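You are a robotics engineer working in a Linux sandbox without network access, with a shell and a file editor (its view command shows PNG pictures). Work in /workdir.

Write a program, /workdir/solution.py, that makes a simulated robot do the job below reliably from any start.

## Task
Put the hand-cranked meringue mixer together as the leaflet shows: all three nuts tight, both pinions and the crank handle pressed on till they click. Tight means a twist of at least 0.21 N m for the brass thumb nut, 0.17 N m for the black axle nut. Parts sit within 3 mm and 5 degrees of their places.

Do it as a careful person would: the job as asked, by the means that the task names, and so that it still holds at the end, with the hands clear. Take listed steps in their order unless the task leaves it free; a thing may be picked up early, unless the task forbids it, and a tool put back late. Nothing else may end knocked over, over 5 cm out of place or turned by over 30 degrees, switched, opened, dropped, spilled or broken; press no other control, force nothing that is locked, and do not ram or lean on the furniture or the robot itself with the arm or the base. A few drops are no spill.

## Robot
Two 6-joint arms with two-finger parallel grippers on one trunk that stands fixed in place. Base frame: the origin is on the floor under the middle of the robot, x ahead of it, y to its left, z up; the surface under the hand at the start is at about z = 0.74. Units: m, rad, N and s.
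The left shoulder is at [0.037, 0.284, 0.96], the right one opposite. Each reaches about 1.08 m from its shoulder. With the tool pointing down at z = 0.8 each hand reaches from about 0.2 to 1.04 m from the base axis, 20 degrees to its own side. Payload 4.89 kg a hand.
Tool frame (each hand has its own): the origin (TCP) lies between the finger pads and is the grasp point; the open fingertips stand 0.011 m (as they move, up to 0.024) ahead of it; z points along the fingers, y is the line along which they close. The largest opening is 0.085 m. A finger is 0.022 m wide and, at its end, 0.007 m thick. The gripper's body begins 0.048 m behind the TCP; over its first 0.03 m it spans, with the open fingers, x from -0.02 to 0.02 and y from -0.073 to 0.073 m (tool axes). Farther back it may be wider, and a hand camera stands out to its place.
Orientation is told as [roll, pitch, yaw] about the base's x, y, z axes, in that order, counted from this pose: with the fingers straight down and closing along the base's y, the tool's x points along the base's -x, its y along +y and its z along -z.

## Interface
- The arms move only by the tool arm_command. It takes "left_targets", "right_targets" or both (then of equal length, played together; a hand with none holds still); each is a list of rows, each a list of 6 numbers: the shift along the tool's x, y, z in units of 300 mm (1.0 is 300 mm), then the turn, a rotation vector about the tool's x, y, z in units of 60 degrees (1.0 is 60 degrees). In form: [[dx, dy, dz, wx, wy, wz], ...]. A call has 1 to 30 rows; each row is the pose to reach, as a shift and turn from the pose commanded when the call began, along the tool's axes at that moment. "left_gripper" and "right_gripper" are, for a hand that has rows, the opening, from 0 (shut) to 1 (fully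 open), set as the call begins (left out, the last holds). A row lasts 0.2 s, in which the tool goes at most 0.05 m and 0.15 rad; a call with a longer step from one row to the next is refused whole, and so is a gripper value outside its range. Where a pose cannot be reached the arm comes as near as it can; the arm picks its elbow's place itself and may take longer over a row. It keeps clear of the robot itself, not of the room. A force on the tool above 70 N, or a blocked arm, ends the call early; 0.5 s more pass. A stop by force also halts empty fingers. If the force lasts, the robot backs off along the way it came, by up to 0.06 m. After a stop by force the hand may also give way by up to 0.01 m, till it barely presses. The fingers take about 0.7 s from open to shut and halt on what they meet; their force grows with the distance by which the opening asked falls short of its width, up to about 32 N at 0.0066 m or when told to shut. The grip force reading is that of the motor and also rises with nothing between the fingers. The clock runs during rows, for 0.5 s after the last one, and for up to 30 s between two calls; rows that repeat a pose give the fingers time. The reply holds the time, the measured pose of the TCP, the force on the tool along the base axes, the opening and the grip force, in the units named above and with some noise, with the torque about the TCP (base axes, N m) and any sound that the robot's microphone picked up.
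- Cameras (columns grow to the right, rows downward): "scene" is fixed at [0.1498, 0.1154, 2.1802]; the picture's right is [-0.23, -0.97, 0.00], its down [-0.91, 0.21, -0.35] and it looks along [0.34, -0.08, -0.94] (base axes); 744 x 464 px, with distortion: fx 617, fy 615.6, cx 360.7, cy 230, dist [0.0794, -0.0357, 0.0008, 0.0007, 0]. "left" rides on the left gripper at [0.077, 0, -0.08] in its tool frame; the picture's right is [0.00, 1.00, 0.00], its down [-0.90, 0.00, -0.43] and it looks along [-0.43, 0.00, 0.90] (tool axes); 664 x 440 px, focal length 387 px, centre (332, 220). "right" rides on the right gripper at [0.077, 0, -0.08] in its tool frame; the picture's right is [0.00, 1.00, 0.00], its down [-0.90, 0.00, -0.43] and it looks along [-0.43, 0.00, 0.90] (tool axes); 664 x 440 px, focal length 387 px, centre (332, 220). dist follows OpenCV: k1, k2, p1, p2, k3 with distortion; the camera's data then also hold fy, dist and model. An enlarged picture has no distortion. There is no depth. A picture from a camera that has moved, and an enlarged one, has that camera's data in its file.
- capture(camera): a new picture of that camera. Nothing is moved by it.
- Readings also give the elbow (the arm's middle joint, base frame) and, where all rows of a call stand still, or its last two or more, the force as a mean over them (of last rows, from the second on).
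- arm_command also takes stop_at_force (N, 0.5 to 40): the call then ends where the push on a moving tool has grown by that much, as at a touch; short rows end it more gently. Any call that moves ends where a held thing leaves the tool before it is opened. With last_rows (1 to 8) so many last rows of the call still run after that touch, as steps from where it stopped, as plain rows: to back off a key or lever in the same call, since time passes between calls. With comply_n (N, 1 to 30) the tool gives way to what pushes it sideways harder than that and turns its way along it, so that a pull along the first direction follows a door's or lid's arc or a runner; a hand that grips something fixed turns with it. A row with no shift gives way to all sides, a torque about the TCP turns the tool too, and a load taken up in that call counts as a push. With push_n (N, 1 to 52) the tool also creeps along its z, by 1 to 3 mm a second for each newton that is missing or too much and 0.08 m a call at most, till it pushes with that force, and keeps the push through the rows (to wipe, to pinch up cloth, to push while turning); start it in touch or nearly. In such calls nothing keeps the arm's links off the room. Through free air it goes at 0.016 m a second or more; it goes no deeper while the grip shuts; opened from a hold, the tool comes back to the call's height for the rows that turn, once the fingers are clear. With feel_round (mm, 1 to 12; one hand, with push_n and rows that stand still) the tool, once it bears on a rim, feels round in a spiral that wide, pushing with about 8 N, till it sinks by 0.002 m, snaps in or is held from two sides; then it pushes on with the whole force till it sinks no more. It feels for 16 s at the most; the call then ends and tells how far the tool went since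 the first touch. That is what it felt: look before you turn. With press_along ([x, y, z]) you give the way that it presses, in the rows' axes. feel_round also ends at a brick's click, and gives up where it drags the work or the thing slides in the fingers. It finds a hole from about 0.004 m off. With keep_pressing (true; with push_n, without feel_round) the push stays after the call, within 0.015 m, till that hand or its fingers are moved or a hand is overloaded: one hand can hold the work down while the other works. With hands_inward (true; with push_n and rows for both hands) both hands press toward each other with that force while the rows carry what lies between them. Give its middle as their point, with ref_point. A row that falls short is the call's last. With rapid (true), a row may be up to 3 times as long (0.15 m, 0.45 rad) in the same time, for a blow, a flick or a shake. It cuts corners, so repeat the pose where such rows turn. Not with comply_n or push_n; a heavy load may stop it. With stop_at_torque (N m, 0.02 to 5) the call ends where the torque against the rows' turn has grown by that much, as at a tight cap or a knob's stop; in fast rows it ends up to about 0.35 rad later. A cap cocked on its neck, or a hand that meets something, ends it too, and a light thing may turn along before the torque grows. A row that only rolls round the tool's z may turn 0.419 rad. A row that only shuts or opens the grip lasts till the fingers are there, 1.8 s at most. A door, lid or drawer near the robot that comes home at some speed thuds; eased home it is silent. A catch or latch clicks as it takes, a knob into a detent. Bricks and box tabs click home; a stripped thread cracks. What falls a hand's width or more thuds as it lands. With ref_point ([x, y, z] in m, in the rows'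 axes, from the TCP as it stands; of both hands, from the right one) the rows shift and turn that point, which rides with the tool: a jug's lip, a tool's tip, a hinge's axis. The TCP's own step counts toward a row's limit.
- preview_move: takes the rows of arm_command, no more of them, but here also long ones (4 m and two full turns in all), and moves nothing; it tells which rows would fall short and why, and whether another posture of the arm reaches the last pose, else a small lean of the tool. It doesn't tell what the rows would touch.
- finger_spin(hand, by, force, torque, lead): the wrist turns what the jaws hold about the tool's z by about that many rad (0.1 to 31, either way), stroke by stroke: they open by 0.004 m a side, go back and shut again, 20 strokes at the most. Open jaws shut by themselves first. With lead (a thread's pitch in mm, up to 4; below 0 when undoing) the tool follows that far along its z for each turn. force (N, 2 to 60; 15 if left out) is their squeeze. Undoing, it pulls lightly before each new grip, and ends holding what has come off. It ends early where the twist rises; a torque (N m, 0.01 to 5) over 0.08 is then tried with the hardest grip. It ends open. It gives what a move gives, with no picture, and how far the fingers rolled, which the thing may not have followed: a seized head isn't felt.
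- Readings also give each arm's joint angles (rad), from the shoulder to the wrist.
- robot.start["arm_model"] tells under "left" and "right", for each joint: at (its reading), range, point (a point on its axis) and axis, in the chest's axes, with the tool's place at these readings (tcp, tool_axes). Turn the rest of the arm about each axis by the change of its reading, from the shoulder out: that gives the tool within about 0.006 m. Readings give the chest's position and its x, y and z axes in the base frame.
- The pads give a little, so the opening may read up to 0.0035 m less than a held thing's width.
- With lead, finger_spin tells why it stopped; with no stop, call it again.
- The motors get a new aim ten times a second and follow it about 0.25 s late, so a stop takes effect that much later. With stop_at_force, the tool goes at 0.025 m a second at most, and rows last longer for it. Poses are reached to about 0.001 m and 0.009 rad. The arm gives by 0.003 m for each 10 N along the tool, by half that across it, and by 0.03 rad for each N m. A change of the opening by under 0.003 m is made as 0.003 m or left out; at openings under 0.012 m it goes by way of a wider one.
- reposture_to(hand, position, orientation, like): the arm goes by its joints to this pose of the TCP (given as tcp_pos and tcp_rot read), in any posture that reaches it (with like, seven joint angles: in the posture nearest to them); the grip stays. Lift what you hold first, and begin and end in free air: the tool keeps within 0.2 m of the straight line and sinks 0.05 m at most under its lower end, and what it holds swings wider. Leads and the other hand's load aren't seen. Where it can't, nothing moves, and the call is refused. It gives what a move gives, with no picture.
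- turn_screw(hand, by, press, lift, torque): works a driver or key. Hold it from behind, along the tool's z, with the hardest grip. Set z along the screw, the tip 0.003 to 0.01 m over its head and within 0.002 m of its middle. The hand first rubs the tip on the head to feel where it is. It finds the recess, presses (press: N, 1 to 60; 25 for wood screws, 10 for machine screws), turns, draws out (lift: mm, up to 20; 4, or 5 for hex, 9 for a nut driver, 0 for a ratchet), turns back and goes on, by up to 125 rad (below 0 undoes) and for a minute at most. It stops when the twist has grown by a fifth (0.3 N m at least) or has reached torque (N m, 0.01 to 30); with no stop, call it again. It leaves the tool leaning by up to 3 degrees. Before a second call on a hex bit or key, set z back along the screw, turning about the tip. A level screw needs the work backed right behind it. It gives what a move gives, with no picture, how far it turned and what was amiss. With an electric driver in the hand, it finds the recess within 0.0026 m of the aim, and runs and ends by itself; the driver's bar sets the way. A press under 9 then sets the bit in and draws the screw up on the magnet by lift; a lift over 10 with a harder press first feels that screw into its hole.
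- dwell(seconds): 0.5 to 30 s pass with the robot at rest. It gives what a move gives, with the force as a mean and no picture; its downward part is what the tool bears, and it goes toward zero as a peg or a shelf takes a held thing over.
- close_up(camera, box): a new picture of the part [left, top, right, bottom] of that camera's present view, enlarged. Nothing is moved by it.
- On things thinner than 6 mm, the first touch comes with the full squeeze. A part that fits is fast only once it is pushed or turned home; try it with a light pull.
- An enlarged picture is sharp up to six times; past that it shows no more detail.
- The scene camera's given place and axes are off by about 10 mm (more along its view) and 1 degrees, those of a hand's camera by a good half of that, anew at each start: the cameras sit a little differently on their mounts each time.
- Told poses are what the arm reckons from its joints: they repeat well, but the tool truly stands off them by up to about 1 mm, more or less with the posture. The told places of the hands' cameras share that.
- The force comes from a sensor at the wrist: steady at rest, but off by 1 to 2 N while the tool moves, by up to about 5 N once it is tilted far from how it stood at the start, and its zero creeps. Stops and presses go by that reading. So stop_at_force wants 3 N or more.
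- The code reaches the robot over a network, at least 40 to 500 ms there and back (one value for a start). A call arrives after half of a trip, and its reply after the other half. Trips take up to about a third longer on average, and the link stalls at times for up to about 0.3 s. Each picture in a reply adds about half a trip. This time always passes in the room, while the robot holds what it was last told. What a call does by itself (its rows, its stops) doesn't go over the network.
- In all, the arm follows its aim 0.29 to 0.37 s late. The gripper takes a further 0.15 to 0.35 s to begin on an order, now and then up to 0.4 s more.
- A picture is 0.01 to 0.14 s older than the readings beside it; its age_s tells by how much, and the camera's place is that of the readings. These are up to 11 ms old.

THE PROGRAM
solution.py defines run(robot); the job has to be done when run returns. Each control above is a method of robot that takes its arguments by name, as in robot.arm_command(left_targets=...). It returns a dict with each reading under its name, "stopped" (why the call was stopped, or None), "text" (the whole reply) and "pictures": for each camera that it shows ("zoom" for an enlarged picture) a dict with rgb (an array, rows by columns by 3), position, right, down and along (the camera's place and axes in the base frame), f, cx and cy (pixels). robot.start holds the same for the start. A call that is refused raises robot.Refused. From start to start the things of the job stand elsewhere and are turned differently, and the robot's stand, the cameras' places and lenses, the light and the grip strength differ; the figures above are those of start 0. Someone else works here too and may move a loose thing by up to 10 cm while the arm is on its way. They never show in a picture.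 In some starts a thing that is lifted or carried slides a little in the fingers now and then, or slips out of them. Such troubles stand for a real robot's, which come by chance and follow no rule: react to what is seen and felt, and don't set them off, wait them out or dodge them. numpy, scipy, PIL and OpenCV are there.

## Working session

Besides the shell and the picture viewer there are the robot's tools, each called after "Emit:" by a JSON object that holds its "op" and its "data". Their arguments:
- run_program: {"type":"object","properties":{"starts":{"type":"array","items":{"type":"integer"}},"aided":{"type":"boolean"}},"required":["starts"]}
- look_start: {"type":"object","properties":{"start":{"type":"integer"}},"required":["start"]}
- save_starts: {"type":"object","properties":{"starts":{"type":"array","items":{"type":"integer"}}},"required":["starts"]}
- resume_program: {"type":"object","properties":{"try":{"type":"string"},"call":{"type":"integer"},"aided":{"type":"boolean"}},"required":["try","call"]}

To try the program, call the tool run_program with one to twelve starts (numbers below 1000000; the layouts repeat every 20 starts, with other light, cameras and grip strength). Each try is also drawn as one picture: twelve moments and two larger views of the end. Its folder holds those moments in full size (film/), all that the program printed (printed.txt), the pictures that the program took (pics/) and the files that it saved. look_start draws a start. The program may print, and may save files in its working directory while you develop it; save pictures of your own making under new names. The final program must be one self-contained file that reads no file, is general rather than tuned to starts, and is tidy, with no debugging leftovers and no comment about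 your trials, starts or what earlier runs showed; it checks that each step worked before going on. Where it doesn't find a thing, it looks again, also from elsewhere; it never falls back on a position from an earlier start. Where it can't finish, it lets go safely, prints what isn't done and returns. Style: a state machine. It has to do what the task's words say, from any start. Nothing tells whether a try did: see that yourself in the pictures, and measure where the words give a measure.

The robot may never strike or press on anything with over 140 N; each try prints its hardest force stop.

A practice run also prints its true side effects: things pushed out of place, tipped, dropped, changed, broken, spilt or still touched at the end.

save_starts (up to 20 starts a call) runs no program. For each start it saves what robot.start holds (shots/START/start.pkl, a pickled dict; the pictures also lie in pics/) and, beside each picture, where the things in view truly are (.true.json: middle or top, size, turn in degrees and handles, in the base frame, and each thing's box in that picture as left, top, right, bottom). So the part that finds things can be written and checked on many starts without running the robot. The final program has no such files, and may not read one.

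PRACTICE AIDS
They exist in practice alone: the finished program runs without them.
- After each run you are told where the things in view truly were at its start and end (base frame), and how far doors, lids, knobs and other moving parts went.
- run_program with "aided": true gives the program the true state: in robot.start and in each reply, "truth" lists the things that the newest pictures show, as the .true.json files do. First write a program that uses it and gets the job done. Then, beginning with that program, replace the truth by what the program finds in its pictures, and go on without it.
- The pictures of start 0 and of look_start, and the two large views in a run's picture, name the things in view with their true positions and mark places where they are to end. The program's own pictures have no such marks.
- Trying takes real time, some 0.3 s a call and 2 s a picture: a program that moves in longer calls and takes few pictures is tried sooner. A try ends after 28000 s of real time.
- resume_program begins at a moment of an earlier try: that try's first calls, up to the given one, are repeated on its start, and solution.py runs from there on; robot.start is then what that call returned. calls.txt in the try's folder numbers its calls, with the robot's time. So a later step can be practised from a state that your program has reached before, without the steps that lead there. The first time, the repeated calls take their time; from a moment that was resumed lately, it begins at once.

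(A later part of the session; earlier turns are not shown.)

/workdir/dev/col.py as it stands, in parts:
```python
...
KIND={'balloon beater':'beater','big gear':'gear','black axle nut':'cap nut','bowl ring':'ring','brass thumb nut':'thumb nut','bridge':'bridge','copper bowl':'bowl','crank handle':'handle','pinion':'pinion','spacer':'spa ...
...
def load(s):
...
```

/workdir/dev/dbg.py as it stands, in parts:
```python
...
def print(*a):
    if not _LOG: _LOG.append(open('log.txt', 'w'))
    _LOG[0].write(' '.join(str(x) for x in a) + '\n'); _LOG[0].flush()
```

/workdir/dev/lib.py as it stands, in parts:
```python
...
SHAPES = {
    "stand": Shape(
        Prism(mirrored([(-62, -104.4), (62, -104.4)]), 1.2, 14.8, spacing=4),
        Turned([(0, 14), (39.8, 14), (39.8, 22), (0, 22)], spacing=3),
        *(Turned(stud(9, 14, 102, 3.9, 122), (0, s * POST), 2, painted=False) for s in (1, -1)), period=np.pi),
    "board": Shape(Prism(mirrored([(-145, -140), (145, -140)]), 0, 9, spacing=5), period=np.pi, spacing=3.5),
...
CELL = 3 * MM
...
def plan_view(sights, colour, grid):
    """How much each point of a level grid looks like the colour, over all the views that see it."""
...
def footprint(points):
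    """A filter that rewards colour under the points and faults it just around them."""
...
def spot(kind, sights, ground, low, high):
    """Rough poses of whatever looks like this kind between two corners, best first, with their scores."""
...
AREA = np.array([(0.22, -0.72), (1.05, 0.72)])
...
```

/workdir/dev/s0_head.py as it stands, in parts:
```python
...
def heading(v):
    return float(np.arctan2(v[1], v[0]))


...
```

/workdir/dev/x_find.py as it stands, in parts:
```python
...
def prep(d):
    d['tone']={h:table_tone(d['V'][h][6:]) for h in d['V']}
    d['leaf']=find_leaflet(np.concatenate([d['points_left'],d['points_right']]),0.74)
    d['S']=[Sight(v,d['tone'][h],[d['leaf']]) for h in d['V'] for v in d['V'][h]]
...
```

```bash
cd /workdir/dev; cat s6_find.py
```

```text
# ---------------------------------------------------------------- finding things by their colour

ANY = (-9, 9)
# Log colours against the table's wood: brightness, red over green, green over blue, and redness beyond wood's.
COLOURS = {
    "teal": (ANY, (-9, -0.42), (-0.58, 9), ANY),
    "blue": (ANY, (-9, -0.35), (-9, -0.58), ANY),
    "red": (ANY, (0.36, 9), (-9, 0.15), ANY),
    "brass": (ANY, (-0.2, 0.2), (0.33, 9), ANY),
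    "copper": (ANY, (0.07, 9), (-0.06, 9), ANY),
    "brown": ((-9, 0.1), (-0.05, 0.3), (-9, 0.15), (0.06, 9)),
    "black": ((-9, -0.3), (-0.38, -0.09), (-0.55, -0.12), ANY),
    "pale": ((-0.25, 9), (-0.36, -0.17), (-0.5, -0.24), ANY),
    "steel": (ANY, (-0.38, -0.1), (-0.55, -0.22), ANY),
    "wood": ((-0.6, 0.4), (-0.06, 0.06), (-0.1, 0.1), ANY),
    "pine": ((0.05, 9), (-0.23, -0.1), (-0.24, -0.07), ANY),
}
COLOUR_OF = {"stand": "teal", "board": "pine", "bridge": "teal", "bowl": "copper", "ring": "black",
             "gear": "red", "beater": "pale", "handle": "brown", "thumb nut": "brass", "pinion": "blue",
             "cap nut": "black", "spacer": "pale", "washer": "pale"}
FIXTURES = ("stand", "board")
CELL = 3 * MM
BOARD = 9 * MM


def tones(rgb):
    red, green, blue = np.moveaxis(np.log(cv2.GaussianBlur(rgb.astype(np.float32), (0, 0), 0.9) + 4), -1, 0)
    return np.stack([(red + green + blue) / 3, red - green, green - blue], -1)


def table_tone(views):
    """The commonest colour in pictures of the work place, which is the table's."""
    seen = np.concatenate([tones(view.rgb)[::4, ::4].reshape(-1, 3) for view in views])
    counts, us, vs = np.histogram2d(seen[:, 1], seen[:, 2], [np.arange(0.18, 0.7, 0.02), np.arange(0.2, 0.9, 0.02)])
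    i, j = np.unravel_index(cv2.GaussianBlur(counts, (0, 0), 1).argmax(), counts.shape)
    return np.median(seen[(np.abs(seen[:, 1] - us[i]) < 0.07) & (np.abs(seen[:, 2] - vs[j]) < 0.09)], 0)


def sample(picture, pixels):
    """The picture's values at the pixels, zero outside it."""
    at = np.clip(pixels, -9, 9999).astype(np.float32)
    return cv2.remap(picture, at.reshape(-1, *at.shape[-2:]), None, cv2.INTER_LINEAR).reshape(at.shape[:-1])


class Sight:
    """A view sorted into colours; open marks where it shows the table top with none of the covers before it."""

    def __init__(self, view, table, covers=()):
        self.view, self.masks = view, {}
        light, u, v = np.moveaxis(tones(view.rgb) - np.float32(table), -1, 0)
        self.tones = light, u, v, u - 0.7 * v
        grid = np.stack(np.meshgrid(*(np.arange(2, n, 4) for n in view.size)), -1)
        hidden = behind_fingers(view, view.camera.p + view.rays(grid).reshape(-1, 3)).reshape(grid.shape[:2])
        hidden = cv2.dilate(cv2.resize(hidden.astype(np.uint8), view.size.tolist()), np.ones((9, 9), np.uint8))
        self.free = 1 - hidden.astype(np.float32)
        self.open = np.zeros_like(self.free)
        top = cv2.erode(np.uint8(self.mask("wood") + self.mask("pine") > 0.5), np.ones((9, 9), np.uint8))
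        if top.any():
            cv2.fillConvexPoly(self.open, cv2.convexHull(cv2.findNonZero(top)), 1)
        self.open *= self.free
        for cover in covers:
            ahead = cover.points[view.depth(cover.points) > 0.03]
            if len(ahead) > 2:
                cv2.fillConvexPoly(self.open, cv2.convexHull(view.project(ahead).astype(np.int32)), 0)

    def mask(self, colour):
        if colour not in self.masks:
            within = [np.clip(np.minimum(tone - low, high - tone) / 0.04 + 0.5, 0, 1)
                      for tone, (low, high) in zip(self.tones, COLOURS[colour])]
            self.masks[colour] = np.prod(within, 0) * self.free
        return self.masks[colour]


@dataclass(eq=False)
class Thing:
    """Something in the work place; margin is how far it may be from where it is thought to be."""
    kind: str
    shape: Shape
    pose: Pose
    margin: float = 0.0

    @property
    def points(self):
        return self.pose(self.shape.skin)

    @property
    def heart(self):
        return self.pose(self.shape.heart)


def find_leaflet(points, table):
    """The leaflet as a tent: the slanted plane through most of the features above the table."""
    points = points[(points[:, 2] > table + 0.025) & (points[:, 2] < table + 0.4)]
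    picks = points[np.random.default_rng(0).integers(len(points), size=(300, 3))]
    normals = unit(np.cross(picks[:, 1] - picks[:, 0], picks[:, 2] - picks[:, 0]))
    near = np.abs(normals @ points.T - np.sum(normals * picks[:, 0], 1)[:, None]) < 4 * MM
    sheet = points[near[np.argmax(near.sum(1) * (np.abs(np.abs(normals[:, 2]) - 0.5) < 0.4))]]
    normal = np.linalg.svd(sheet - sheet.mean(0), full_matrices=False)[2][2]
    back = level(heading(-normal * np.sign(normal[2])))
    across, run = np.cross(back, Z), abs(normal[2]) / norm(normal[:2])
    left, right = np.percentile(sheet @ across, [0.3, 99.7]) + (-0.025, 0.025)
    height = np.percentile(sheet[:, 2], 99.9) + 0.03 - table
    foot = np.mean(sheet @ back - (sheet[:, 2] - table) * run)
    tent = np.array([(0, 0), (height * run + 0.03, 0), (height * run, height)]) / MM
    return Thing("leaflet", Shape(Prism(tent, 0, (right - left) / MM, spacing=8), spacing=8),
                 Pose(back * foot + across * left + Z * table, np.column_stack([back, Z, across])))


def plan_view(sights, colour, grid):
    """How much each point of a level grid looks like the colour, over all the views that see it."""
    total, weight = np.zeros(grid.shape[:2], np.float32), np.full(grid.shape[:2], 1.0, np.float32)
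    for sight in sights:
        pixels, depth = sight.view.project(grid), np.maximum(sight.view.depth(grid), 0.1)
        trust = sample(sight.open, pixels) / depth ** 3
        total += sample(sight.mask(colour), pixels) * trust
        weight += trust
    return total / weight


def resting_turns(kind):
    """The ways a thing may rest, as lists of rotations that put its colour at one height."""
    shape = SHAPES[kind]
    spins = np.arange(0, shape.period, 0.1) if kind in (*FIXTURES, "bridge") else [0]
    ways = [[turn(Z * spin) for spin in spins]]
    if kind in ("handle", "beater"):
        ways.append([turn(Z * spin) @ turn(Y * np.pi / 2) for spin in np.arange(16) * np.pi / 8])
    return ways


def footprint(points):
    """A filter that rewards colour under the points and faults it just around them."""
    half = int(np.abs(points[:, :2]).max() / CELL) + 6
    inside = np.zeros((2 * half + 1,) * 2, np.uint8)
    inside[tuple(np.round(points[:, :2] * 0.96 / CELL + half).astype(int).T)] = 1
    inside = cv2.morphologyEx(inside, cv2.MORPH_CLOSE, np.ones((3, 3), np.uint8))
    near, far = (cv2.dilate(inside, cv2.getStructuringElement(cv2.MORPH_ELLIPSE, (n, n))) for n in (3, 9))
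    return np.float32(inside / inside.sum() - (far - near) / (far - near).sum())


def spot(kind, sights, ground, low, high):
    """Rough poses of whatever looks like this kind between two corners, best first, with their scores."""
    shape, found = SHAPES[kind], []
    plane = np.moveaxis(np.mgrid[low[0]:high[0]:CELL, low[1]:high[1]:CELL], 0, -1)
    level_grid = np.dstack([plane, np.full(plane.shape[:2], ground)])
    bare = sum(plan_view(sights, colour, level_grid) for colour in ("wood", "pine", "teal", "copper"))
    on_table = np.clip(cv2.blur(bare, (21, 21)) * 4 - 1, 0, 1) if kind not in FIXTURES else 1
    for turns in resting_turns(kind):
        height = ground - ((shape.corners - shape.heart) @ turns[0][2]).min()
        grid = np.dstack([plane, np.full(plane.shape[:2], height)])
        picture = plan_view(sights, COLOUR_OF[kind], grid)
        scores = np.array([cv2.filter2D(picture, -1, footprint((shape.paint - shape.heart) @ R.T),
                                        borderType=cv2.BORDER_CONSTANT) for R in turns])
        best = scores.max(0) * on_table
        for i, j in np.argwhere((best > 0.12) & (best >= cv2.dilate(best, np.ones((7, 7), np.uint8)))):
            R = turns[scores[:, i, j].argmax()]
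            found.append((float(best[i, j]), Pose(grid[i, j] - R @ shape.heart, R)))
    kept = []
    for score, pose in sorted(found, key=lambda f: -f[0]):
        if all(norm((pose(shape.heart) - other(shape.heart))[:2]) > shape.paint_reach for _, other in kept):
            kept.append((score, pose))
    return kept


def directions(count):
    """Evenly spread directions, from straight up to straight down."""
    up = np.linspace(1, -1, count)
    return np.array([level(2.39996 * k) * np.sqrt(1 - z * z) + Z * z for k, z in enumerate(up)])


def trial_poses(kind, guess, sights):
    """The few poses near a guess whose silhouettes match the part's colour best."""
    shape, heart = SHAPES[kind], guess(SHAPES[kind].heart)
    if shape.paint_reach < 0.04:
        turns = [swing(Z, axis) for axis in directions(120)]
    else:
        turns = [guess.R] + [turn(level(k * np.pi / 4) * tilt) @ guess.R for k in range(8) for tilt in (0.12, 0.24)]
    cell, half, slack = max(1.2 * MM, shape.paint_reach / 24), 30, 9
    shifts = np.mgrid[-6:7, -6:7, -6:7].reshape(3, -1).T * cell
    scores = np.zeros((len(turns), len(shifts)))
    for sight in sights:
        view = sight.view
        centre, zoom = view.project(heart), cell * view.f / view.depth(heart)
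        grid = np.moveaxis(np.mgrid[-half - slack:half + slack + 1, -half - slack:half + slack + 1], 0, -1)[..., ::-1]
        gain = cv2.blur(sight.mask(COLOUR_OF[kind]) - 0.4 * sight.free, (int(zoom) | 1,) * 2)
        patch = sample(gain, centre + grid * zoom)
        lookup = (view.project(heart + shifts)[None] - centre) / zoom + slack
        for k, R in enumerate(turns):
            cells = np.round((view.project(heart + (shape.paint - shape.heart) @ R.T) - centre) / zoom).astype(int)
            figure = np.zeros((2 * half + 1,) * 2, np.float32)
            figure[tuple(np.clip(cells + half, 0, 2 * half).T[::-1])] = 1
            figure = cv2.blur(cv2.morphologyEx(figure, cv2.MORPH_CLOSE, np.ones((3, 3))), (3, 3)) ** 2
            scores[k] += sample(cv2.matchTemplate(patch, figure, cv2.TM_CCORR), lookup)[0]
    poses = []
    for k in np.argsort(-scores.max(1)):
        if all(angle_between(turns[k][:, 2], pose.axis) > (0.5 if len(turns) > 20 else 0.1) for pose in poses):
            poses.append(Pose(heart + shifts[scores[k].argmax()] - turns[k] @ shape.heart, turns[k]))
    return poses[:5]


def turned_to_pin(pose, sights):
    """The gear's pose, turned about its axis till the crank pin's top is on bare steel."""
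    top = lift(circle(2 * MM, 8, (CRANK * MM, 0)), SHAPES["gear"].height)
    poses = [pose.spun(a) for a in np.arange(0, 2 * np.pi, 0.015)]
    points = np.array([p(top) for p in poses])
    steel = sum(sample(cv2.blur(s.mask("steel"), (5, 5)), s.view.project(points)) for s in sights).mean(1)
    return poses[int(np.argmax(steel))]


def best_spin(shape, pose, evidence, spans=(2, 1.2, 0.7), spring=None):
    """The best fit over the phases of a shape's teeth or lobes."""
    spins = np.arange(3) * shape.period / 3 if 0 < shape.period < 1 else [0]
    return max((fit_shape(shape, start, evidence, spans, None if spring is None else (start, spring))
                for start in map(pose.spun, spins)), key=lambda fit: fit.support)


def with_colour(fit, kind, sights, evidence):
    """The fit, with the share of the part's visible paint that has the right colour."""
    paint = SHAPES[kind].paint
    points = fit.pose(paint[np.random.default_rng(0).integers(len(paint), size=500)])
    shares = np.concatenate([sample(sight.mask(COLOUR_OF[kind]), sight.view.project(points)[None])[0][seen]
                             for sight, seen in zip(sights, (e.visible(points) for e in evidence))])
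    fit.colour = float(shares.mean()) if len(shares) else 0.0
    return fit


def refit(kind, pose, sight, screens, spring):
    """The pose of a thing that should be close to the given one, from a single view."""
    evidence = [Evidence(sight.view, None, screens)]
    return with_colour(best_spin(SHAPES[kind], pose, evidence, (3, 2, 1.2, 0.7), spring), kind, [sight], evidence)


def bore_merit(pose, sights):
    """For the blind nut: whether a dark bore shows where this pose has its underside face a camera."""
    merit = 0.0
    for sight in sights:
        if unit(pose.p - sight.view.camera.p) @ pose.axis > 0.5:
            rings = np.array([pose(lift(circle(radius * MM, 12), 0)) for radius in (2, 7.5)])
            bore, face = np.median(sample(sight.tones[0], sight.view.project(rings)), 1)
            merit += 6 * np.clip(face - bore - 0.2, -0.2, 0.3)
    return merit


def identify(kind, guess, sights, screens=(), polish=2):
    """The pose of a part near a rough guess, however it lies."""
    shape = SHAPES[kind]
    coloured = [Evidence(s.view, s.mask(COLOUR_OF[kind]), screens) for s in sights]
    plain = [Evidence(s.view, None, screens) for s in sights]

    def refined(pose):
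        pose = fit_shape(shape, pose, coloured, (6, 4, 3) if shape.paint_reach > 0.04 else (3, 2)).pose
        return best_spin(shape, turned_to_pin(pose, sights) if kind == "gear" else pose, plain)

    def merit(fit):
        return fit.merit + (bore_merit(fit.pose, sights) if kind == "cap nut" else 0)

    best = max(map(refined, [guess] + trial_poses(kind, guess, sights)), key=merit)
    for _ in range(polish):
        if 0.5 < best.support < 0.85:
            heart = best.pose(shape.heart)
            turns = [turn(level(k * np.pi / 3) * 0.25) @ best.pose.R for k in range(6)]
            best = max([best] + [refined(Pose(heart - R @ shape.heart, R)) for R in turns], key=merit)
    if kind.endswith("nut"):
        body = shape.solids[0]
        flipped = best_spin(shape, best.pose @ Pose(Z * (body.low + body.high), turn(X * np.pi)), plain)
        best = max(best, flipped, key=merit)
    return with_colour(best, kind, sights, plain)


def recognise(kind, guess, sights, screens=(), polish=2):
    """A sound fit of this kind near the guess, or None; the spacer and the washer are told apart."""
    fit = identify(kind, guess, sights, screens, polish)
    rival = {"spacer": "washer", "washer": "spacer"}.get(kind)
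    if fit.sound and rival:
        start = Pose(fit.pose(SHAPES[kind].heart) - SHAPES[rival].heart)
        if identify(rival, start, sights, screens, 0).merit > fit.merit:
            return None
    return fit if fit.sound else None


def best_sights(sights, points, count):
    """The views that show most of the points, and from nearest."""
    def worth(sight):
        return np.sum(sample(sight.open, sight.view.project(points)[None]) / sight.view.depth(points).clip(0.1) ** 2)
    return sorted(sights, key=worth, reverse=True)[:count]
```

```bash
cd /workdir/dev; cat s7_plan.py; cat x_stock.py x_find.py col.py dbg.py build.sh
```

```text
# ---------------------------------------------------------------- the work place

AREA = np.array([(0.22, -0.72), (1.05, 0.72)])
SEARCH_ORDER = ("bridge", "bowl", "ring", "gear", "beater", "handle", "thumb nut", "pinion", "cap nut", "spacer",
                "washer")


def standing(pose):
    """The pose with its tilt taken out."""
    return Pose(pose.p, turn(Z * heading(pose.R[:, 0])))


class Bench:
    """What is known to be on the table: fittings, the mixer so far (the stand first) and loose parts."""

    def __init__(self, table):
        self.table, self.leaflet = table, None
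        self.fittings, self.mixer, self.loose, self.bare = [], [], [], np.zeros((0, 3))

    @property
    def things(self):
        return [thing for thing in (self.leaflet, *self.fittings, *self.mixer, *self.loose) if thing]

    def screens(self, eyes, target, radius, without=()):
        """The things that may stand between a camera and a ball round the target."""
        def between(thing):
            points = thing.points[::3] - target
            for line in (unit(eye - target) for eye in eyes):
                if np.any((points @ line > -radius / 2) & (norm(np.cross(points, line)) < radius)):
                    return True
            return False
        return [t for t in self.things if t.kind not in ("board", "leaflet") and t not in without and between(t)]

    def move_mixer(self, old, new):
        """Shifts and turns the whole mixer as one of its places went from old to new."""
        change = standing(new) @ standing(old).inv
        for thing in self.mixer:
            thing.pose = change @ thing.pose

    def take_stock(self, sights, wanted):
        """Finds the stand, the boards and the wanted loose parts in views of the whole table."""
        self.loose = []
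        self.find_stand(sights)
        self.find_boards(sights)
        for kind in SEARCH_ORDER:
            for ground in self.grounds():
                missing = wanted.count(kind) - sum(thing.kind == kind for thing in self.loose)
                if missing:
                    self.loose += self.find_parts(kind, missing, sights, ground)
        grid = lift(np.mgrid[0.3:0.7:0.01, -0.5:0.5:0.01].reshape(2, -1).T, self.table).reshape(40, 100, 3)
        wood = cv2.erode(cv2.blur(plan_view(sights, "wood", grid), (3, 3)), np.ones((9, 9)), borderValue=0)
        self.bare = grid[::2, ::2][wood[::2, ::2] > 0.5]

    def grounds(self):
        """Heights that a loose part may rest on: the table and the boards, then the ledges of the mixer."""
        ledges = {"bowl": 15, "bridge": 8, "gear": 8}
        return [self.table + BOARD / 2] + [t.pose.p[2] + ledges[t.kind] * MM for t in self.mixer if t.kind in ledges]

    def find_stand(self, sights):
        shape = SHAPES["stand"]
        for _, guess in spot("stand", sights, self.table, *AREA)[:2]:
            guess = guess if guess.R[0, 0] > 0 else guess.spun(np.pi)
            self.mixer = self.mixer or [Thing("stand", shape, guess, 0.5 * MM)]
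            self.move_mixer(self.mixer[0].pose, guess)
            evidence = [Evidence(s.view, None, self.mixer[1:]) for s in best_sights(sights, guess(shape.corners), 4)]
            fit = fit_shape(shape, guess, evidence, (8, 5, 3, 2, 1.2), (guess, stiffness(0.01, (0.003, 0.003, 0.1))))
            if fit.sound:
                self.move_mixer(guess, fit.pose)
                self.table = float(fit.pose.p[2])
                return
        raise Lost("the stand is not to be seen")

    def find_boards(self, sights):
        shape, spring = SHAPES["board"], stiffness((0.01, 0.01, 0.0002), (0.0005, 0.0005, 0.1))
        self.fittings, cups = [], []
        for _, guess in spot("board", sights, self.table, *AREA)[:2]:
            evidence = [Evidence(s.view, s.mask("pine")) for s in best_sights(sights, guess(shape.paint[::40]), 4)]
            pose = max((fit_shape(shape, start, evidence, (10, 6, 3, 2), (start, spring))
                        for start in (guess, guess.spun(np.pi / 2))), key=lambda fit: fit.support).pose
            self.fittings.append(Thing("board", shape, pose))
            cups += [[self.fit_cup(Pose(pose.spun(spin)(at)), sights) for at in CUPS] for spin in (0, np.pi)]
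        for fit in max(cups, key=lambda pair: pair[0].support + pair[1].support, default=[]):
            self.fittings.append(Thing("cup", SHAPES["cup"], fit.pose, 1 * MM))

    @staticmethod
    def fit_cup(pose, sights):
        evidence = [Evidence(s.view) for s in best_sights(sights, pose(SHAPES["cup"].corners), 3)]
        return fit_shape(SHAPES["cup"], pose, evidence, (3, 2), (pose, stiffness(0.001, 0.002)))

    def find_parts(self, kind, count, sights, ground):
        shape, found = SHAPES[kind], []
        for score, guess in spot(kind, sights, ground, *AREA)[:count + 4]:
            if len(found) == count or score < 0.2:
                break
            if self.taken(guess(shape.heart), COLOUR_OF[kind], found):
                continue
            views = best_sights(sights, guess(shape.paint[::10]), 3)
            screens = self.screens([s.view.camera.p for s in views], guess(shape.heart), shape.paint_reach)
            fit = recognise(kind, guess, views, screens, 1)
            if fit and fit.pose(shape.corners)[:, 2].min() > self.table - 6 * MM:
                if not self.taken(fit.pose(shape.heart), COLOUR_OF[kind], found):
                    found.append(Thing(kind, shape, fit.pose, 1.5 * MM))
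        return found

    def taken(self, point, colour, more):
        """Whether a known thing of a like colour is already there."""
        alike = {"brown": ("brown", "copper", "red")}.get(colour, (colour,))
        return any(norm(t.points - point).min() < 9 * MM for t in self.things + more if COLOUR_OF.get(t.kind) in alike)

    def free_spots(self, near, without):
        """Bare places on the table, those near a point first."""
        others = np.concatenate([t.points[::7, :2] for t in self.things if t is not without])
        spots = []
        for place in sorted(self.bare, key=lambda p: norm((p - near)[:2])):
            if norm(others - place[:2]).min() > without.shape.paint_reach + 0.05:
                if all(norm(place - other) > 0.07 for other in spots):
                    spots.append(place)
        return [np.array([*place[:2], self.table]) for place in spots[:5]]


# ---------------------------------------------------------------- keeping clear

FAR = 0.02
CEILING = 1.1


def gripper_boxes(opening, shut):
    """Low and high corners, in x, |y| and z of the tool, of boxes round the gripper as it shuts."""
    half, tip = opening / 2 / MM, fingertip(shut) / MM
    return np.moveaxis(np.array([
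        [(-11, shut / 2 / MM, tip - 38), (11, half + 7.5, tip)], [(-8, half, tip - 45), (8, half + 13.5, tip - 6)],
        [(-19, half - 2, tip - 62), (19, half + 33, tip - 36)], [(-9, half, -50), (9, max(60, half + 33), -28)],
        [(-20, -9, -100), (20, 73, -47)], [(-38, -9, -190), (38, 38, -100)],
        [(-55, -9, -120), (0, 17, -78)], [(0, -9, -125), (99, 16, -82)]], np.float32) * MM, 1, 0)


def box_distance(points, low, high):
    outside = np.maximum(low - points, points - high)
    return norm(np.maximum(outside, 0)) + np.minimum(outside.max(-1), 0)


def parking(hand):
    return Pose([0.36, hand.side * 0.4, 1.02], tool_axes())


class Obstacles:
    """The things that one arm has to keep clear of."""

    def __init__(self, hand, things, table):
        self.hand, self.table = hand, table
        clouds = [thing.points for thing in things] or [np.full((1, 3), 9.0)]
        self.points = np.concatenate(clouds).astype(np.float32)
        self.owners = np.repeat(np.arange(len(clouds)), [len(cloud) for cloud in clouds])
        self.margins = np.array([thing.margin for thing in things] or [0])
        self.tall = self.points[self.points[:, 2] > table + 0.012][::5]

    def gaps(self, tool, opening, shut=None, load=None):
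        """The gripper's and its load's distance to each thing and to the table, then the arm's to everything."""
        low, high = gripper_boxes(opening, opening if shut is None else shut)
        local = (self.points - np.float32(tool.p)) @ np.float32(tool.R)
        folded = np.column_stack([local[:, 0], np.abs(local[:, 1]), local[:, 2]])
        near = np.all((folded > low.min(0) - FAR) & (folded < high.max(0) + FAR), 1)
        gaps = np.full(len(self.margins), FAR)
        np.minimum.at(gaps, self.owners[near], box_distance(folded[near, None], low, high).min(1))
        up = tool.R[2]
        lowest = tool.p[2] + np.min(np.minimum(low * up, high * up)[:, ::2].sum(1) - high[:, 1] * abs(up[1]))
        if load:
            inside = load.pose.inv(local)
            near = np.all((inside > load.shape.low - FAR) & (inside < load.shape.high + FAR), 1)
            np.minimum.at(gaps, self.owners[near], box_distance(inside[near], load.shape.low, load.shape.high))
            lowest = min(lowest, (tool @ load.pose)(load.shape.corners)[:, 2].min())
        return np.append(gaps - self.margins, [min(lowest - self.table, FAR), self.arm_gap(tool)])

    def arm_gap(self, tool):
        solved = self.hand.linkage.solve(tool)
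        if solved is None or abs(solved[0]) > self.hand.linkage.roll_limit - 0.15:
            return -1.0
        elbow, forearm_end, knuckle, wrist, _, forward = solved[1]
        links = [(tool.p - tool.axis * 0.17, wrist - tool.axis * 0.02), (knuckle, wrist + forward * 0.02),
                 (knuckle, forearm_end), (forearm_end, elbow)]
        other_hand = parking(self.hand).p[:2] * (1, -1)
        gaps = [wrist[0] - 0.27, AREA[1, 0] - 0.05 - wrist[0], AREA[1, 1] - 0.05 - abs(wrist[1]),
                norm(wrist[:2] - other_hand) - 0.25]
        for start, end in links:
            along = np.clip((self.tall - start) @ (end - start) / norm(end - start) ** 2, 0, 1)
            gaps.append(norm(self.tall - start - along[:, None] * (end - start)).min(initial=1) - 0.065)
            gaps.append(min(start[2], end[2]) - self.table - 0.075)
        return min(FAR, *gaps)

    def crowding(self, *arguments):
        """A cost that grows as the gaps close, and is infinite at a touch."""
        gaps = self.gaps(*arguments)
        return np.inf if gaps.min() < 0.3 * MM else float(2 * np.sum(np.maximum(1 - gaps / (9 * MM), 0) ** 2))

    def route(self, goal, load=None, step=0.04):
        """Rows to the goal: straight if it is near, else up, across and down."""
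        start, opening = self.hand.pose, self.hand.opening
        ends = [np.minimum(self.gaps(pose, opening, None, load), 0.014) - 1.5 * MM for pose in (start, goal)]

        def leg(a, b, needed):
            rows = self.hand.line(a, b, step)
            fine = rows and all(np.all(self.gaps(row, opening, None, load) >= needed) for row in rows)
            return rows + [b] if fine else None

        if norm(goal.p - start.p) < 0.12 and (rows := leg(start, goal, np.minimum(*ends))):
            return rows
        across = np.append(np.full(len(ends[0]) - 1, 0.012), min(ends[0][-1], ends[1][-1], 0.0))
        lowest = max(start.p[2], goal.p[2], self.table + 0.17)
        for detour in ([], [(0.5, (start.p[1] + goal.p[1]) / 2)]):
            for z in np.arange(lowest, max(CEILING, lowest + MM), 0.02):
                corners = [start, Pose([*start.p[:2], z], start.R), *(Pose([*xy, z], tool_axes()) for xy in detour),
                           Pose([*goal.p[:2], z], goal.R), goal]
                rows = []
                for a, b, needed in zip(corners, corners[1:], [ends[0]] + [across] * (len(detour) + 1) + [ends[1]]):
                    if not (more := leg(a, b, needed)):
                        break
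                    rows += more
                else:
                    return rows
        raise Trouble(f"no clear way for the {self.hand.name} hand to {goal.p.round(3)}")


def lookouts(bench, hand, thing):
    """Two tool poses from which the camera sees a thing aslant, from different sides."""
    obstacles, target = Obstacles(hand, bench.things, bench.table), thing.pose(thing.shape.middle)
    others = np.concatenate([t.points[::3] for t in bench.things if t is not thing and t.kind != "board"]) - target
    options = []
    for yaw in np.arange(-6, 7) * 0.42:
        R = tool_axes(yaw)
        line = R @ (np.sin(0.48), 0, -np.cos(0.48))
        for distance in np.arange(max(0.28, 3.1 * thing.shape.reach), 0.42, 0.03):
            tool = Pose(target + line * distance - R @ hand.mount.p, R)
            if tool.p[2] < CEILING and obstacles.gaps(tool, FULL_OPENING).min() > 0.015:
                aside = norm(np.cross(others[others @ line > thing.shape.reach / 2], line)).min(initial=1)
                options.append((3 * max(1 - aside / (thing.shape.reach + 3 * MM), 0) + 3 * distance, yaw, tool))
                break
    pairs = [(a[0] + b[0] + 0.1 * abs(a[1] + b[1]) + 0.6 * abs(b[1] - a[1] - 1.68), a[2], b[2])
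             for a, b in itertools.combinations(options, 2) if 0.8 < b[1] - a[1] < 3.2]
    if not pairs:
        return None
    return sorted(min(pairs, key=lambda pair: pair[0])[1:], key=lambda t: norm(rotvec(t.R @ hand.pose.R.T)))


# ---------------------------------------------------------------- choosing grasps

@dataclass(frozen=True)
class Grip:
    """Where a part is pinched (mm): its width over a band of heights, the fingertips' height, the offset of a wall."""
    width: float
    band: tuple
    tip: float
    offset: float = 0.0
    steepest: float = 1.1
    reversible: bool = False


GRIPS = {
    "ring": Grip(9.5, (4, 16), 6, 46.2, steepest=0.3),
    "bowl": Grip(4, (58, 76), 57, 60, steepest=0.1),
    "bridge": Grip(9, (0.7, 8), 0.7, steepest=0.3),
    "thumb nut": Grip(29, (4, 14), 3, steepest=0.55),
    "beater": Grip(8, (87, 97), 86.8),
    "pinion": Grip(23, (2, 13), 2, reversible=True),
    "spacer": Grip(21, (2, 13), 2, reversible=True),
    "gear": Grip(24, (10, 22), 10, steepest=0.55),
    "washer": Grip(22, (0, 3), -1.2, steepest=0.3, reversible=True),
    "cap nut": Grip(25, (2, 11), 2.5, steepest=0.55),
    "handle": Grip(22.5, (40, 51), 37),
}


@dataclass
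class Grasp:
    """A way to take a part: the tool's pose, the part's pose to go with it, and the opening to come in with."""
    cost: float
    tool: Pose
    part: Pose
    opening: float
    style: tuple

    @property
    def held(self):
        return self.tool.inv @ self.part


def pitch_of(held):
    """How far the tool leans when the part that it holds is upright."""
    return float(np.arctan2(held.axis[0], -held.axis[2]))


def yaw_cost(R):
    return 0.12 * abs(heading(np.cross(R[:, 1], Z)))


def finger_places(grip, pitch):
    """Fingertip places (height, depth past it) at which the pads cover enough of the band, with their costs."""
    middle, heights = np.mean(grip.band), np.linspace(*grip.band, 21)
    for rise in (0, 1.7, 3.5, 6):
        for depth in {middle - grip.tip, 3.0} if abs(pitch) > 0.5 else {middle - grip.tip}:
            above = heights - middle - rise
            share = np.mean((np.abs(above * np.sin(pitch)) < 10) & (depth + above * np.cos(pitch) > 0))
            if share > 0.5:
                yield (middle + rise) * MM, depth * MM, 2.5 * (1 - share) + 0.12 * rise + 0.3 * (depth == 3)


def grasps(thing):
    """All the ways to pinch a part from above or aslant, cheapest first."""
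    grip, found = GRIPS[thing.kind], []
    poses = [thing.pose] + [thing.pose @ Pose(Z * thing.shape.height, turn(X * np.pi))] * grip.reversible
    for pose in poses:
        closing = unit(np.cross(Z, pose.axis)) if abs(pose.axis[2]) < 0.998 else unit(np.cross(pose.axis, X))
        frame = Pose(pose.p, np.column_stack([np.cross(closing, pose.axis), closing, pose.axis]))
        frame, spins = (pose, 2) if thing.kind == "bridge" else (frame, 24)
        for spin, pitch in itertools.product(np.arange(spins) * 2 * np.pi / spins, np.radians(np.arange(-144, 145, 9))):
            R = frame.R @ tool_axes(spin, pitch)
            lean = angle_between(R[:, 2], -Z)
            if lean > 1.2 or abs(R[2, 1]) > 0.45:
                continue
            cost = 1.5 * abs(pitch) + 0.3 * (abs(pitch) > 0.01) + lean ** 2 + 2 * abs(R[2, 1]) + yaw_cost(R)
            for (height, depth, shallow), offset, (play, tight) in itertools.product(
                    finger_places(grip, pitch), {grip.offset, -grip.offset}, ((14, 0), (8, 0.4))):
                pad = frame.spun(spin)([0, offset * MM, height])
                tool = Pose(pad + R[:, 2] * (depth - fingertip(grip.width * MM)), R)
                style = (pitch, height, depth, offset, spin if thing.shape.period > 6 else None)
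                found.append(Grasp(cost + shallow + tight, tool, pose, (grip.width + play) * MM, style))
    return sorted(found, key=lambda grasp: grasp.cost)


def release_opening(kind):
    return (GRIPS[kind].width + 11) * MM


def best_setting(obstacles, kind, tools, rise):
    """Of the tool poses that set a part down, the one with most room on its way in: (cost, pose)."""
    best = (np.inf, None)
    for tool in sorted(tools, key=lambda t: yaw_cost(t.R)):
        cost = yaw_cost(tool.R) + 0.8 * max(-tool.R[2, 0], 0)
        for up in (0, rise / 2, rise):
            if cost < best[0]:
                cost += obstacles.crowding(tool.shifted(Z * up), release_opening(kind)) * (0.25 if up else 1)
        best = min(best, (cost, tool), key=lambda b: b[0])
    return best


def tool_turns(held, axis, lean):
    turns = [tool_axes(yaw, lean) for yaw in np.arange(-8, 8) * np.pi / 8]
    return [swing(R @ held.axis, axis) @ R if axis is not None else R for R in turns]


def onto_seat(obstacles, load, seat, rise):
    """The best tool pose that has the held part on its seat."""
    held = load.pose
    if abs(pitch_of(held)) > GRIPS[load.kind].steepest:
        return np.inf, None
    if load.shape.period > 6:
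        tools = [seat @ held.inv]
    else:
        tools = [Pose(seat.p - R @ held.p, R) for R in tool_turns(held, seat.axis, pitch_of(held))]
    return best_setting(obstacles, load.kind, tools, rise)


def onto_table(obstacles, load, spots):
    """The best tool pose that has the held part upright on the table, or on its side if it is held head down."""
    held, pitch = load.pose, pitch_of(load.pose)
    upright = abs(pitch) < 1.35
    turns = tool_turns(held, Z, pitch) if upright else tool_turns(held, None, pitch - np.sign(pitch) * np.pi / 2)
    best = (np.inf, None)
    for rank, place in enumerate(spots):
        tools = []
        for R in turns:
            corners = (Pose(R=R) @ held)(load.shape.corners)
            tools.append(Pose(place - (*corners.mean(0)[:2], corners[:, 2].min()), R))
        if 0.15 * rank < best[0]:
            cost, tool = best_setting(obstacles, load.kind, tools, 0.04)
            best = min(best, (cost + 0.15 * rank, tool), key=lambda b: b[0])
    return best[0] + (3 if upright else 7), best[1]


def plan_grasp(bench, hand, thing, seat, rise, spots, shuffle):
    """The cheapest grasp that takes a part to its seat, or else closer to upright on the table: (cost, grasp)."""
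    around = Obstacles(hand, [t for t in bench.things if t is not thing], bench.table)
    itself = Obstacles(hand, [Thing(thing.kind, thing.shape, thing.pose)], -1.0)
    width, onward, best = GRIPS[thing.kind].width * MM, {}, (np.inf, None)
    for grasp in grasps(thing):
        if grasp.cost >= best[0]:
            break
        cost = grasp.cost + shuffle() + onward.get(grasp.style, 0)
        for obstacles, back, shut in ((itself, 0, None), (around, 0, width), (around, 0.045, None)):
            if cost < best[0]:
                cost += obstacles.crowding(grasp.tool.shifted(-grasp.tool.axis * back), grasp.opening, shut) / 2 ** bool(back)
        if cost < best[0] and grasp.style not in onward:
            load = Thing(thing.kind, thing.shape, grasp.held)
            onward[grasp.style] = onto_seat(around, load, seat, rise)[0]
            if onward[grasp.style] > 3 and (abs(grasp.style[0]) < 1.35 or grasp.part.axis[2] < -0.5):
                onward[grasp.style] = min(onward[grasp.style], onto_table(around, load, spots)[0])
            cost += onward[grasp.style]
        best = min(best, (cost, grasp), key=lambda b: b[0])
    return best
from x_find import *
from multiprocessing import Pool
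WANT=['ring','bowl','bridge','thumb nut','thumb nut','beater','beater','pinion','pinion','spacer','gear','washer','cap nut','handle']
def one(s):
    d=load(s); prep(d); t0=time.time(); B=Bench(0.74); B.leaflet=d['leaf']; B.take_stock(d['S'],WANT); o=f'{s} {time.time()-t0:.0f}s table {B.table:.4f} bare {len(B.bare)}'
    for t in d['truth']:
        k=KIND.get(t['name'],'board'); C=[x for x in B.things if x.kind==k]
        if not C: o+=f' MISS {k}'; continue
        mid=lambda x:x.pose((x.shape.low+x.shape.high)/2)
        x=min(C,key=lambda x:norm(mid(x)-t['centre'])); e=norm((mid(x)-t['centre'])[:2 if k=='board' else 3])*1000; a=np.degrees(angle_between(x.pose.axis,Z))
        da=abs(a-t['tilt']) if k not in('pinion','spacer','washer') else abs(min(a,180-a)-min(t['tilt'],180-t['tilt']))
        if e>4 or da>15: o+=f" | {k} {e:.0f}mm {a:.0f}/{t['tilt']}"
    bs=[b for b in B.fittings if b.kind=='board']; cups=[b for b in B.fittings if b.kind=='cup']; b=min(bs,key=lambda b:b.pose.p[1])
    if max(norm((c.pose.p-b.pose.p)[:2]-w) for c,w in zip(cups,CUPS[:,:2]))>0.02: o+=' CUPS?'
    pickle.dump((B,d['arm_model'],d['readings'],d['mount']),open(f'/tmp/bench{s}.pkl','wb'))
    return o
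if __name__=='__main__':
    cv2.setNumThreads(1)
    print('\n'.join(Pool(2).map(one,[int(a) for a in sys.argv[1:]] or starts())))
from col import *
import time
def prep(d):
    d['tone']={h:table_tone(d['V'][h][6:]) for h in d['V']}
    d['leaf']=find_leaflet(np.concatenate([d['points_left'],d['points_right']]),0.74)
    d['S']=[Sight(v,d['tone'][h],[d['leaf']]) for h in d['V'] for v in d['V'][h]]
if __name__=='__main__':
  for s in ([int(a) for a in sys.argv[1:]] or starts()):
    d=load(s); t0=time.time(); prep(d); L=d['leaf']; c=L.pose(L.shape.corners)
    out=f"{s} leaf x {c[:,0].min():.3f}-{c[:,0].max():.3f} y {c[:,1].min():.3f}..{c[:,1].max():.3f} z {c[:,2].max():.3f} |"
    for k in COLOUR_OF:
        if k=='rack': continue
        F=spot(k,d['S'],0.7445,(0.22,-0.72),(1.05,0.72))
        T=[t for t in d['truth'] if KIND.get(t['name'],'tray')==k]
        o=''
        for sc,p in F[:len(T)+2]:
            m=p(SHAPES[k].middle); e=min(norm((m-t['centre'])[:2]) for t in T)
            o+=f" {sc:.2f}"+(f"({e*1000:.0f})" if e<.035 else 'x')
        out+=f" {k}:{o}"
    print(out, f"{time.time()-t0:.1f}s")
import os,sys,glob,pickle; sys.path.insert(0,'/workdir/dev')
from lib import *
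from mont import mont
np.set_printoptions(precision=4, suppress=True, linewidth=200)
KIND={'balloon beater':'beater','big gear':'gear','black axle nut':'cap nut','bowl ring':'ring','brass thumb nut':'thumb nut','bridge':'bridge','copper bowl':'bowl','crank handle':'handle','pinion':'pinion','spacer':'spacer','washer':'washer','beater stand':'stand'}
def starts(): return sorted(int(p.split('start')[1].split('/')[0]) for p in glob.glob('/workdir/runs/*/col.pkl'))
def mk(d,mount):
    v=View.__new__(View); v.tool=Pose(*d['tool']); v.camera=v.tool@mount; v.rgb=d['rgb']; v.opening=d['opening']; v.f=d['f']; v.centre=d['centre']; v.size=np.array(v.rgb.shape[1::-1]); return v
def load(s):
    d=pickle.load(open(glob.glob(f'/workdir/runs/*_start{s}/col.pkl')[-1],'rb'))
    d['mount']={h:Pose(*d['mount_'+h]) for h in ('left','right')}
    c=f'/tmp/mount{s}.pkl'
    if not os.path.exists(c):
        M={h:calibrate([View(v['pic'],CAMERA_ON_TOOL,v['opening']) for v in d['views'] if v['hand']==h]) for h in ('left','right')}
        pickle.dump({h:(m.p,m.R,P) for h,(m,P) in M.items()},open(c,'wb'))
    for h,(p,R,P) in pickle.load(open(c,'rb')).items(): d['mount'][h]=Pose(p,R); d['points_'+h]=P
    d['V']={h:[View(v['pic'],d['mount'][h],v['opening']) for v in d['views'] if v['hand']==h] for h in ('left','right')}
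    for p in d['pairs']: p['V']=[mk(v,d['mount'][p['hand']]) for v in p['views']]; p['kind']=KIND[p['truth']['name']]
    return d

import pickle, time
np.set_printoptions(precision=4, suppress=True, linewidth=200)
def dump(name, obj):
    pickle.dump(obj, open(name + '.pkl', 'wb'))
def brief(h, r=None, tag=''):
    r = r or h.readings
    extra = [l for l in r["text"].split("\n") if not l.startswith(("left_", "right_", "chest", "clock", "left joints", "right joints", "stops so", "stopped in"))]
    print(f"{tag} t={h.readings['clock']} p={h.pose.p} rot={h.read('tcp_rot')} F={h.force} T={h.read('ft_torque')} o={h.opening} g={h.read('gripper_force')} stop={(r["stopped"] or "")[:110]} {extra}")
_LOG = []
def print(*a):
    if not _LOG: _LOG.append(open('log.txt', 'w'))
    _LOG[0].write(' '.join(str(x) for x in a) + '\n'); _LOG[0].flush()
#!/bin/bash
# build.sh [extra files...]: sections + extras -> solution.py
cd /workdir; cat dev/s[0-9]_*.py "$@" > solution.py; cat dev/s[0-9]_*.py > dev/lib.py; python3 -m py_compile solution.py
```

```bash
cd /workdir/dev; ./build.sh; cat > a.py <<'E'
from x_find import *
for s in (20,21,22,23):
    d=load(s); prep(d)
    T=[t for t in d['truth'] if t['name'] not in KIND]
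    print(s,[(t['name'],np.round(t['centre'],3).tolist(),t.get('turn')) for t in T])
    print('  ',[(round(sc,2),p.p.round(3).tolist(),round(np.degrees(heading(p.R[:,0])))) for sc,p in spot('board',d['S'],0.74,*AREA)[:3]])
E
python3 a.py
```

```text
20 [('drying board', [0.659, 0.304, 0.749], None), ('leaflet', [0.93, 0.03, 0.873], None), ('drying board', [0.67, -0.25, 0.761], None)]
   [(0.64, [0.658, -0.252, 0.74], 92), (0.53, [0.661, 0.303, 0.74], 178)]
21 [('drying board', [0.66, 0.211, 0.749], None), ('drying board', [0.67, -0.35, 0.761], None), ('leaflet', [0.93, -0.07, 0.873], None)]
   [(0.62, [0.658, -0.351, 0.74], 92), (0.57, [0.643, 0.21, 0.74], 92)]
22 [('drying board', [0.691, 0.17, 0.749], None), ('leaflet', [0.98, -0.12, 0.873], None), ('drying board', [0.72, -0.4, 0.761], None)]
   [(0.68, [0.7, -0.402, 0.74], 92), (0.44, [0.733, 0.171, 0.74], 97), (0.14, [0.523, 0.144, 0.74], 103)]
23 [('drying board', [0.62, -0.3, 0.761], None), ('leaflet', [0.88, -0.02, 0.873], None), ('drying board', [0.6, 0.28, 0.749], None)]
   [(0.65, [0.61, 0.282, 0.74], 92), (0.6, [0.631, -0.303, 0.74], 92)]
```

```bash
cd /workdir/dev; cat > a.py <<'E'
from x_find import *
ims=[]
for s in (20,22):
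    d=load(s); prep(d)
    low,high=AREA
    plane = np.moveaxis(np.mgrid[low[0]:high[0]:CELL, low[1]:high[1]:CELL], 0, -1)
    g=np.dstack([plane,np.full(plane.shape[:2],0.749)])
    im=cv2.cvtColor(np.uint8(plan_view(d['S'],'pine',g)*255),cv2.COLOR_GRAY2RGB)
    im=cv2.resize(im,None,fx=2,fy=2)
    for t in d['truth']:
        if t['name']=='drying board':
            c=(np.array(t['centre'][:2])-low)/CELL*2; h=np.array([.145,.14])/CELL*2
            cv2.rectangle(im,tuple((c-h)[::-1].astype(int)),tuple((c+h)[::-1].astype(int)),(255,0,0),1)
    ims.append(im)
    print([t for t in d['truth'] if t['name']=='drying board'][0])
f=footprint(SHAPES['board'].paint-SHAPES['board'].heart); f=cv2.cvtColor(np.uint8(np.sign(f)*100+128),cv2.COLOR_GRAY2RGB); ims[0][:f.shape[0],:f.shape[1]]=f
cv2.imwrite('/workdir/v/a.png',np.vstack(ims)[...,::-1])
E
python3 a.py
```

```text
{'name': 'drying board', 'centre': [0.659, 0.304, 0.749], 'size': [0.28, 0.29, 0.018], 'yaw': -93.0, 'tilt': 0, 'foot_top_z': [0.74, 0.758]}
{'name': 'drying board', 'centre': [0.691, 0.17, 0.749], 'size': [0.28, 0.29, 0.018], 'yaw': -86.0, 'tilt': 0, 'foot_top_z': [0.74, 0.758]}
```

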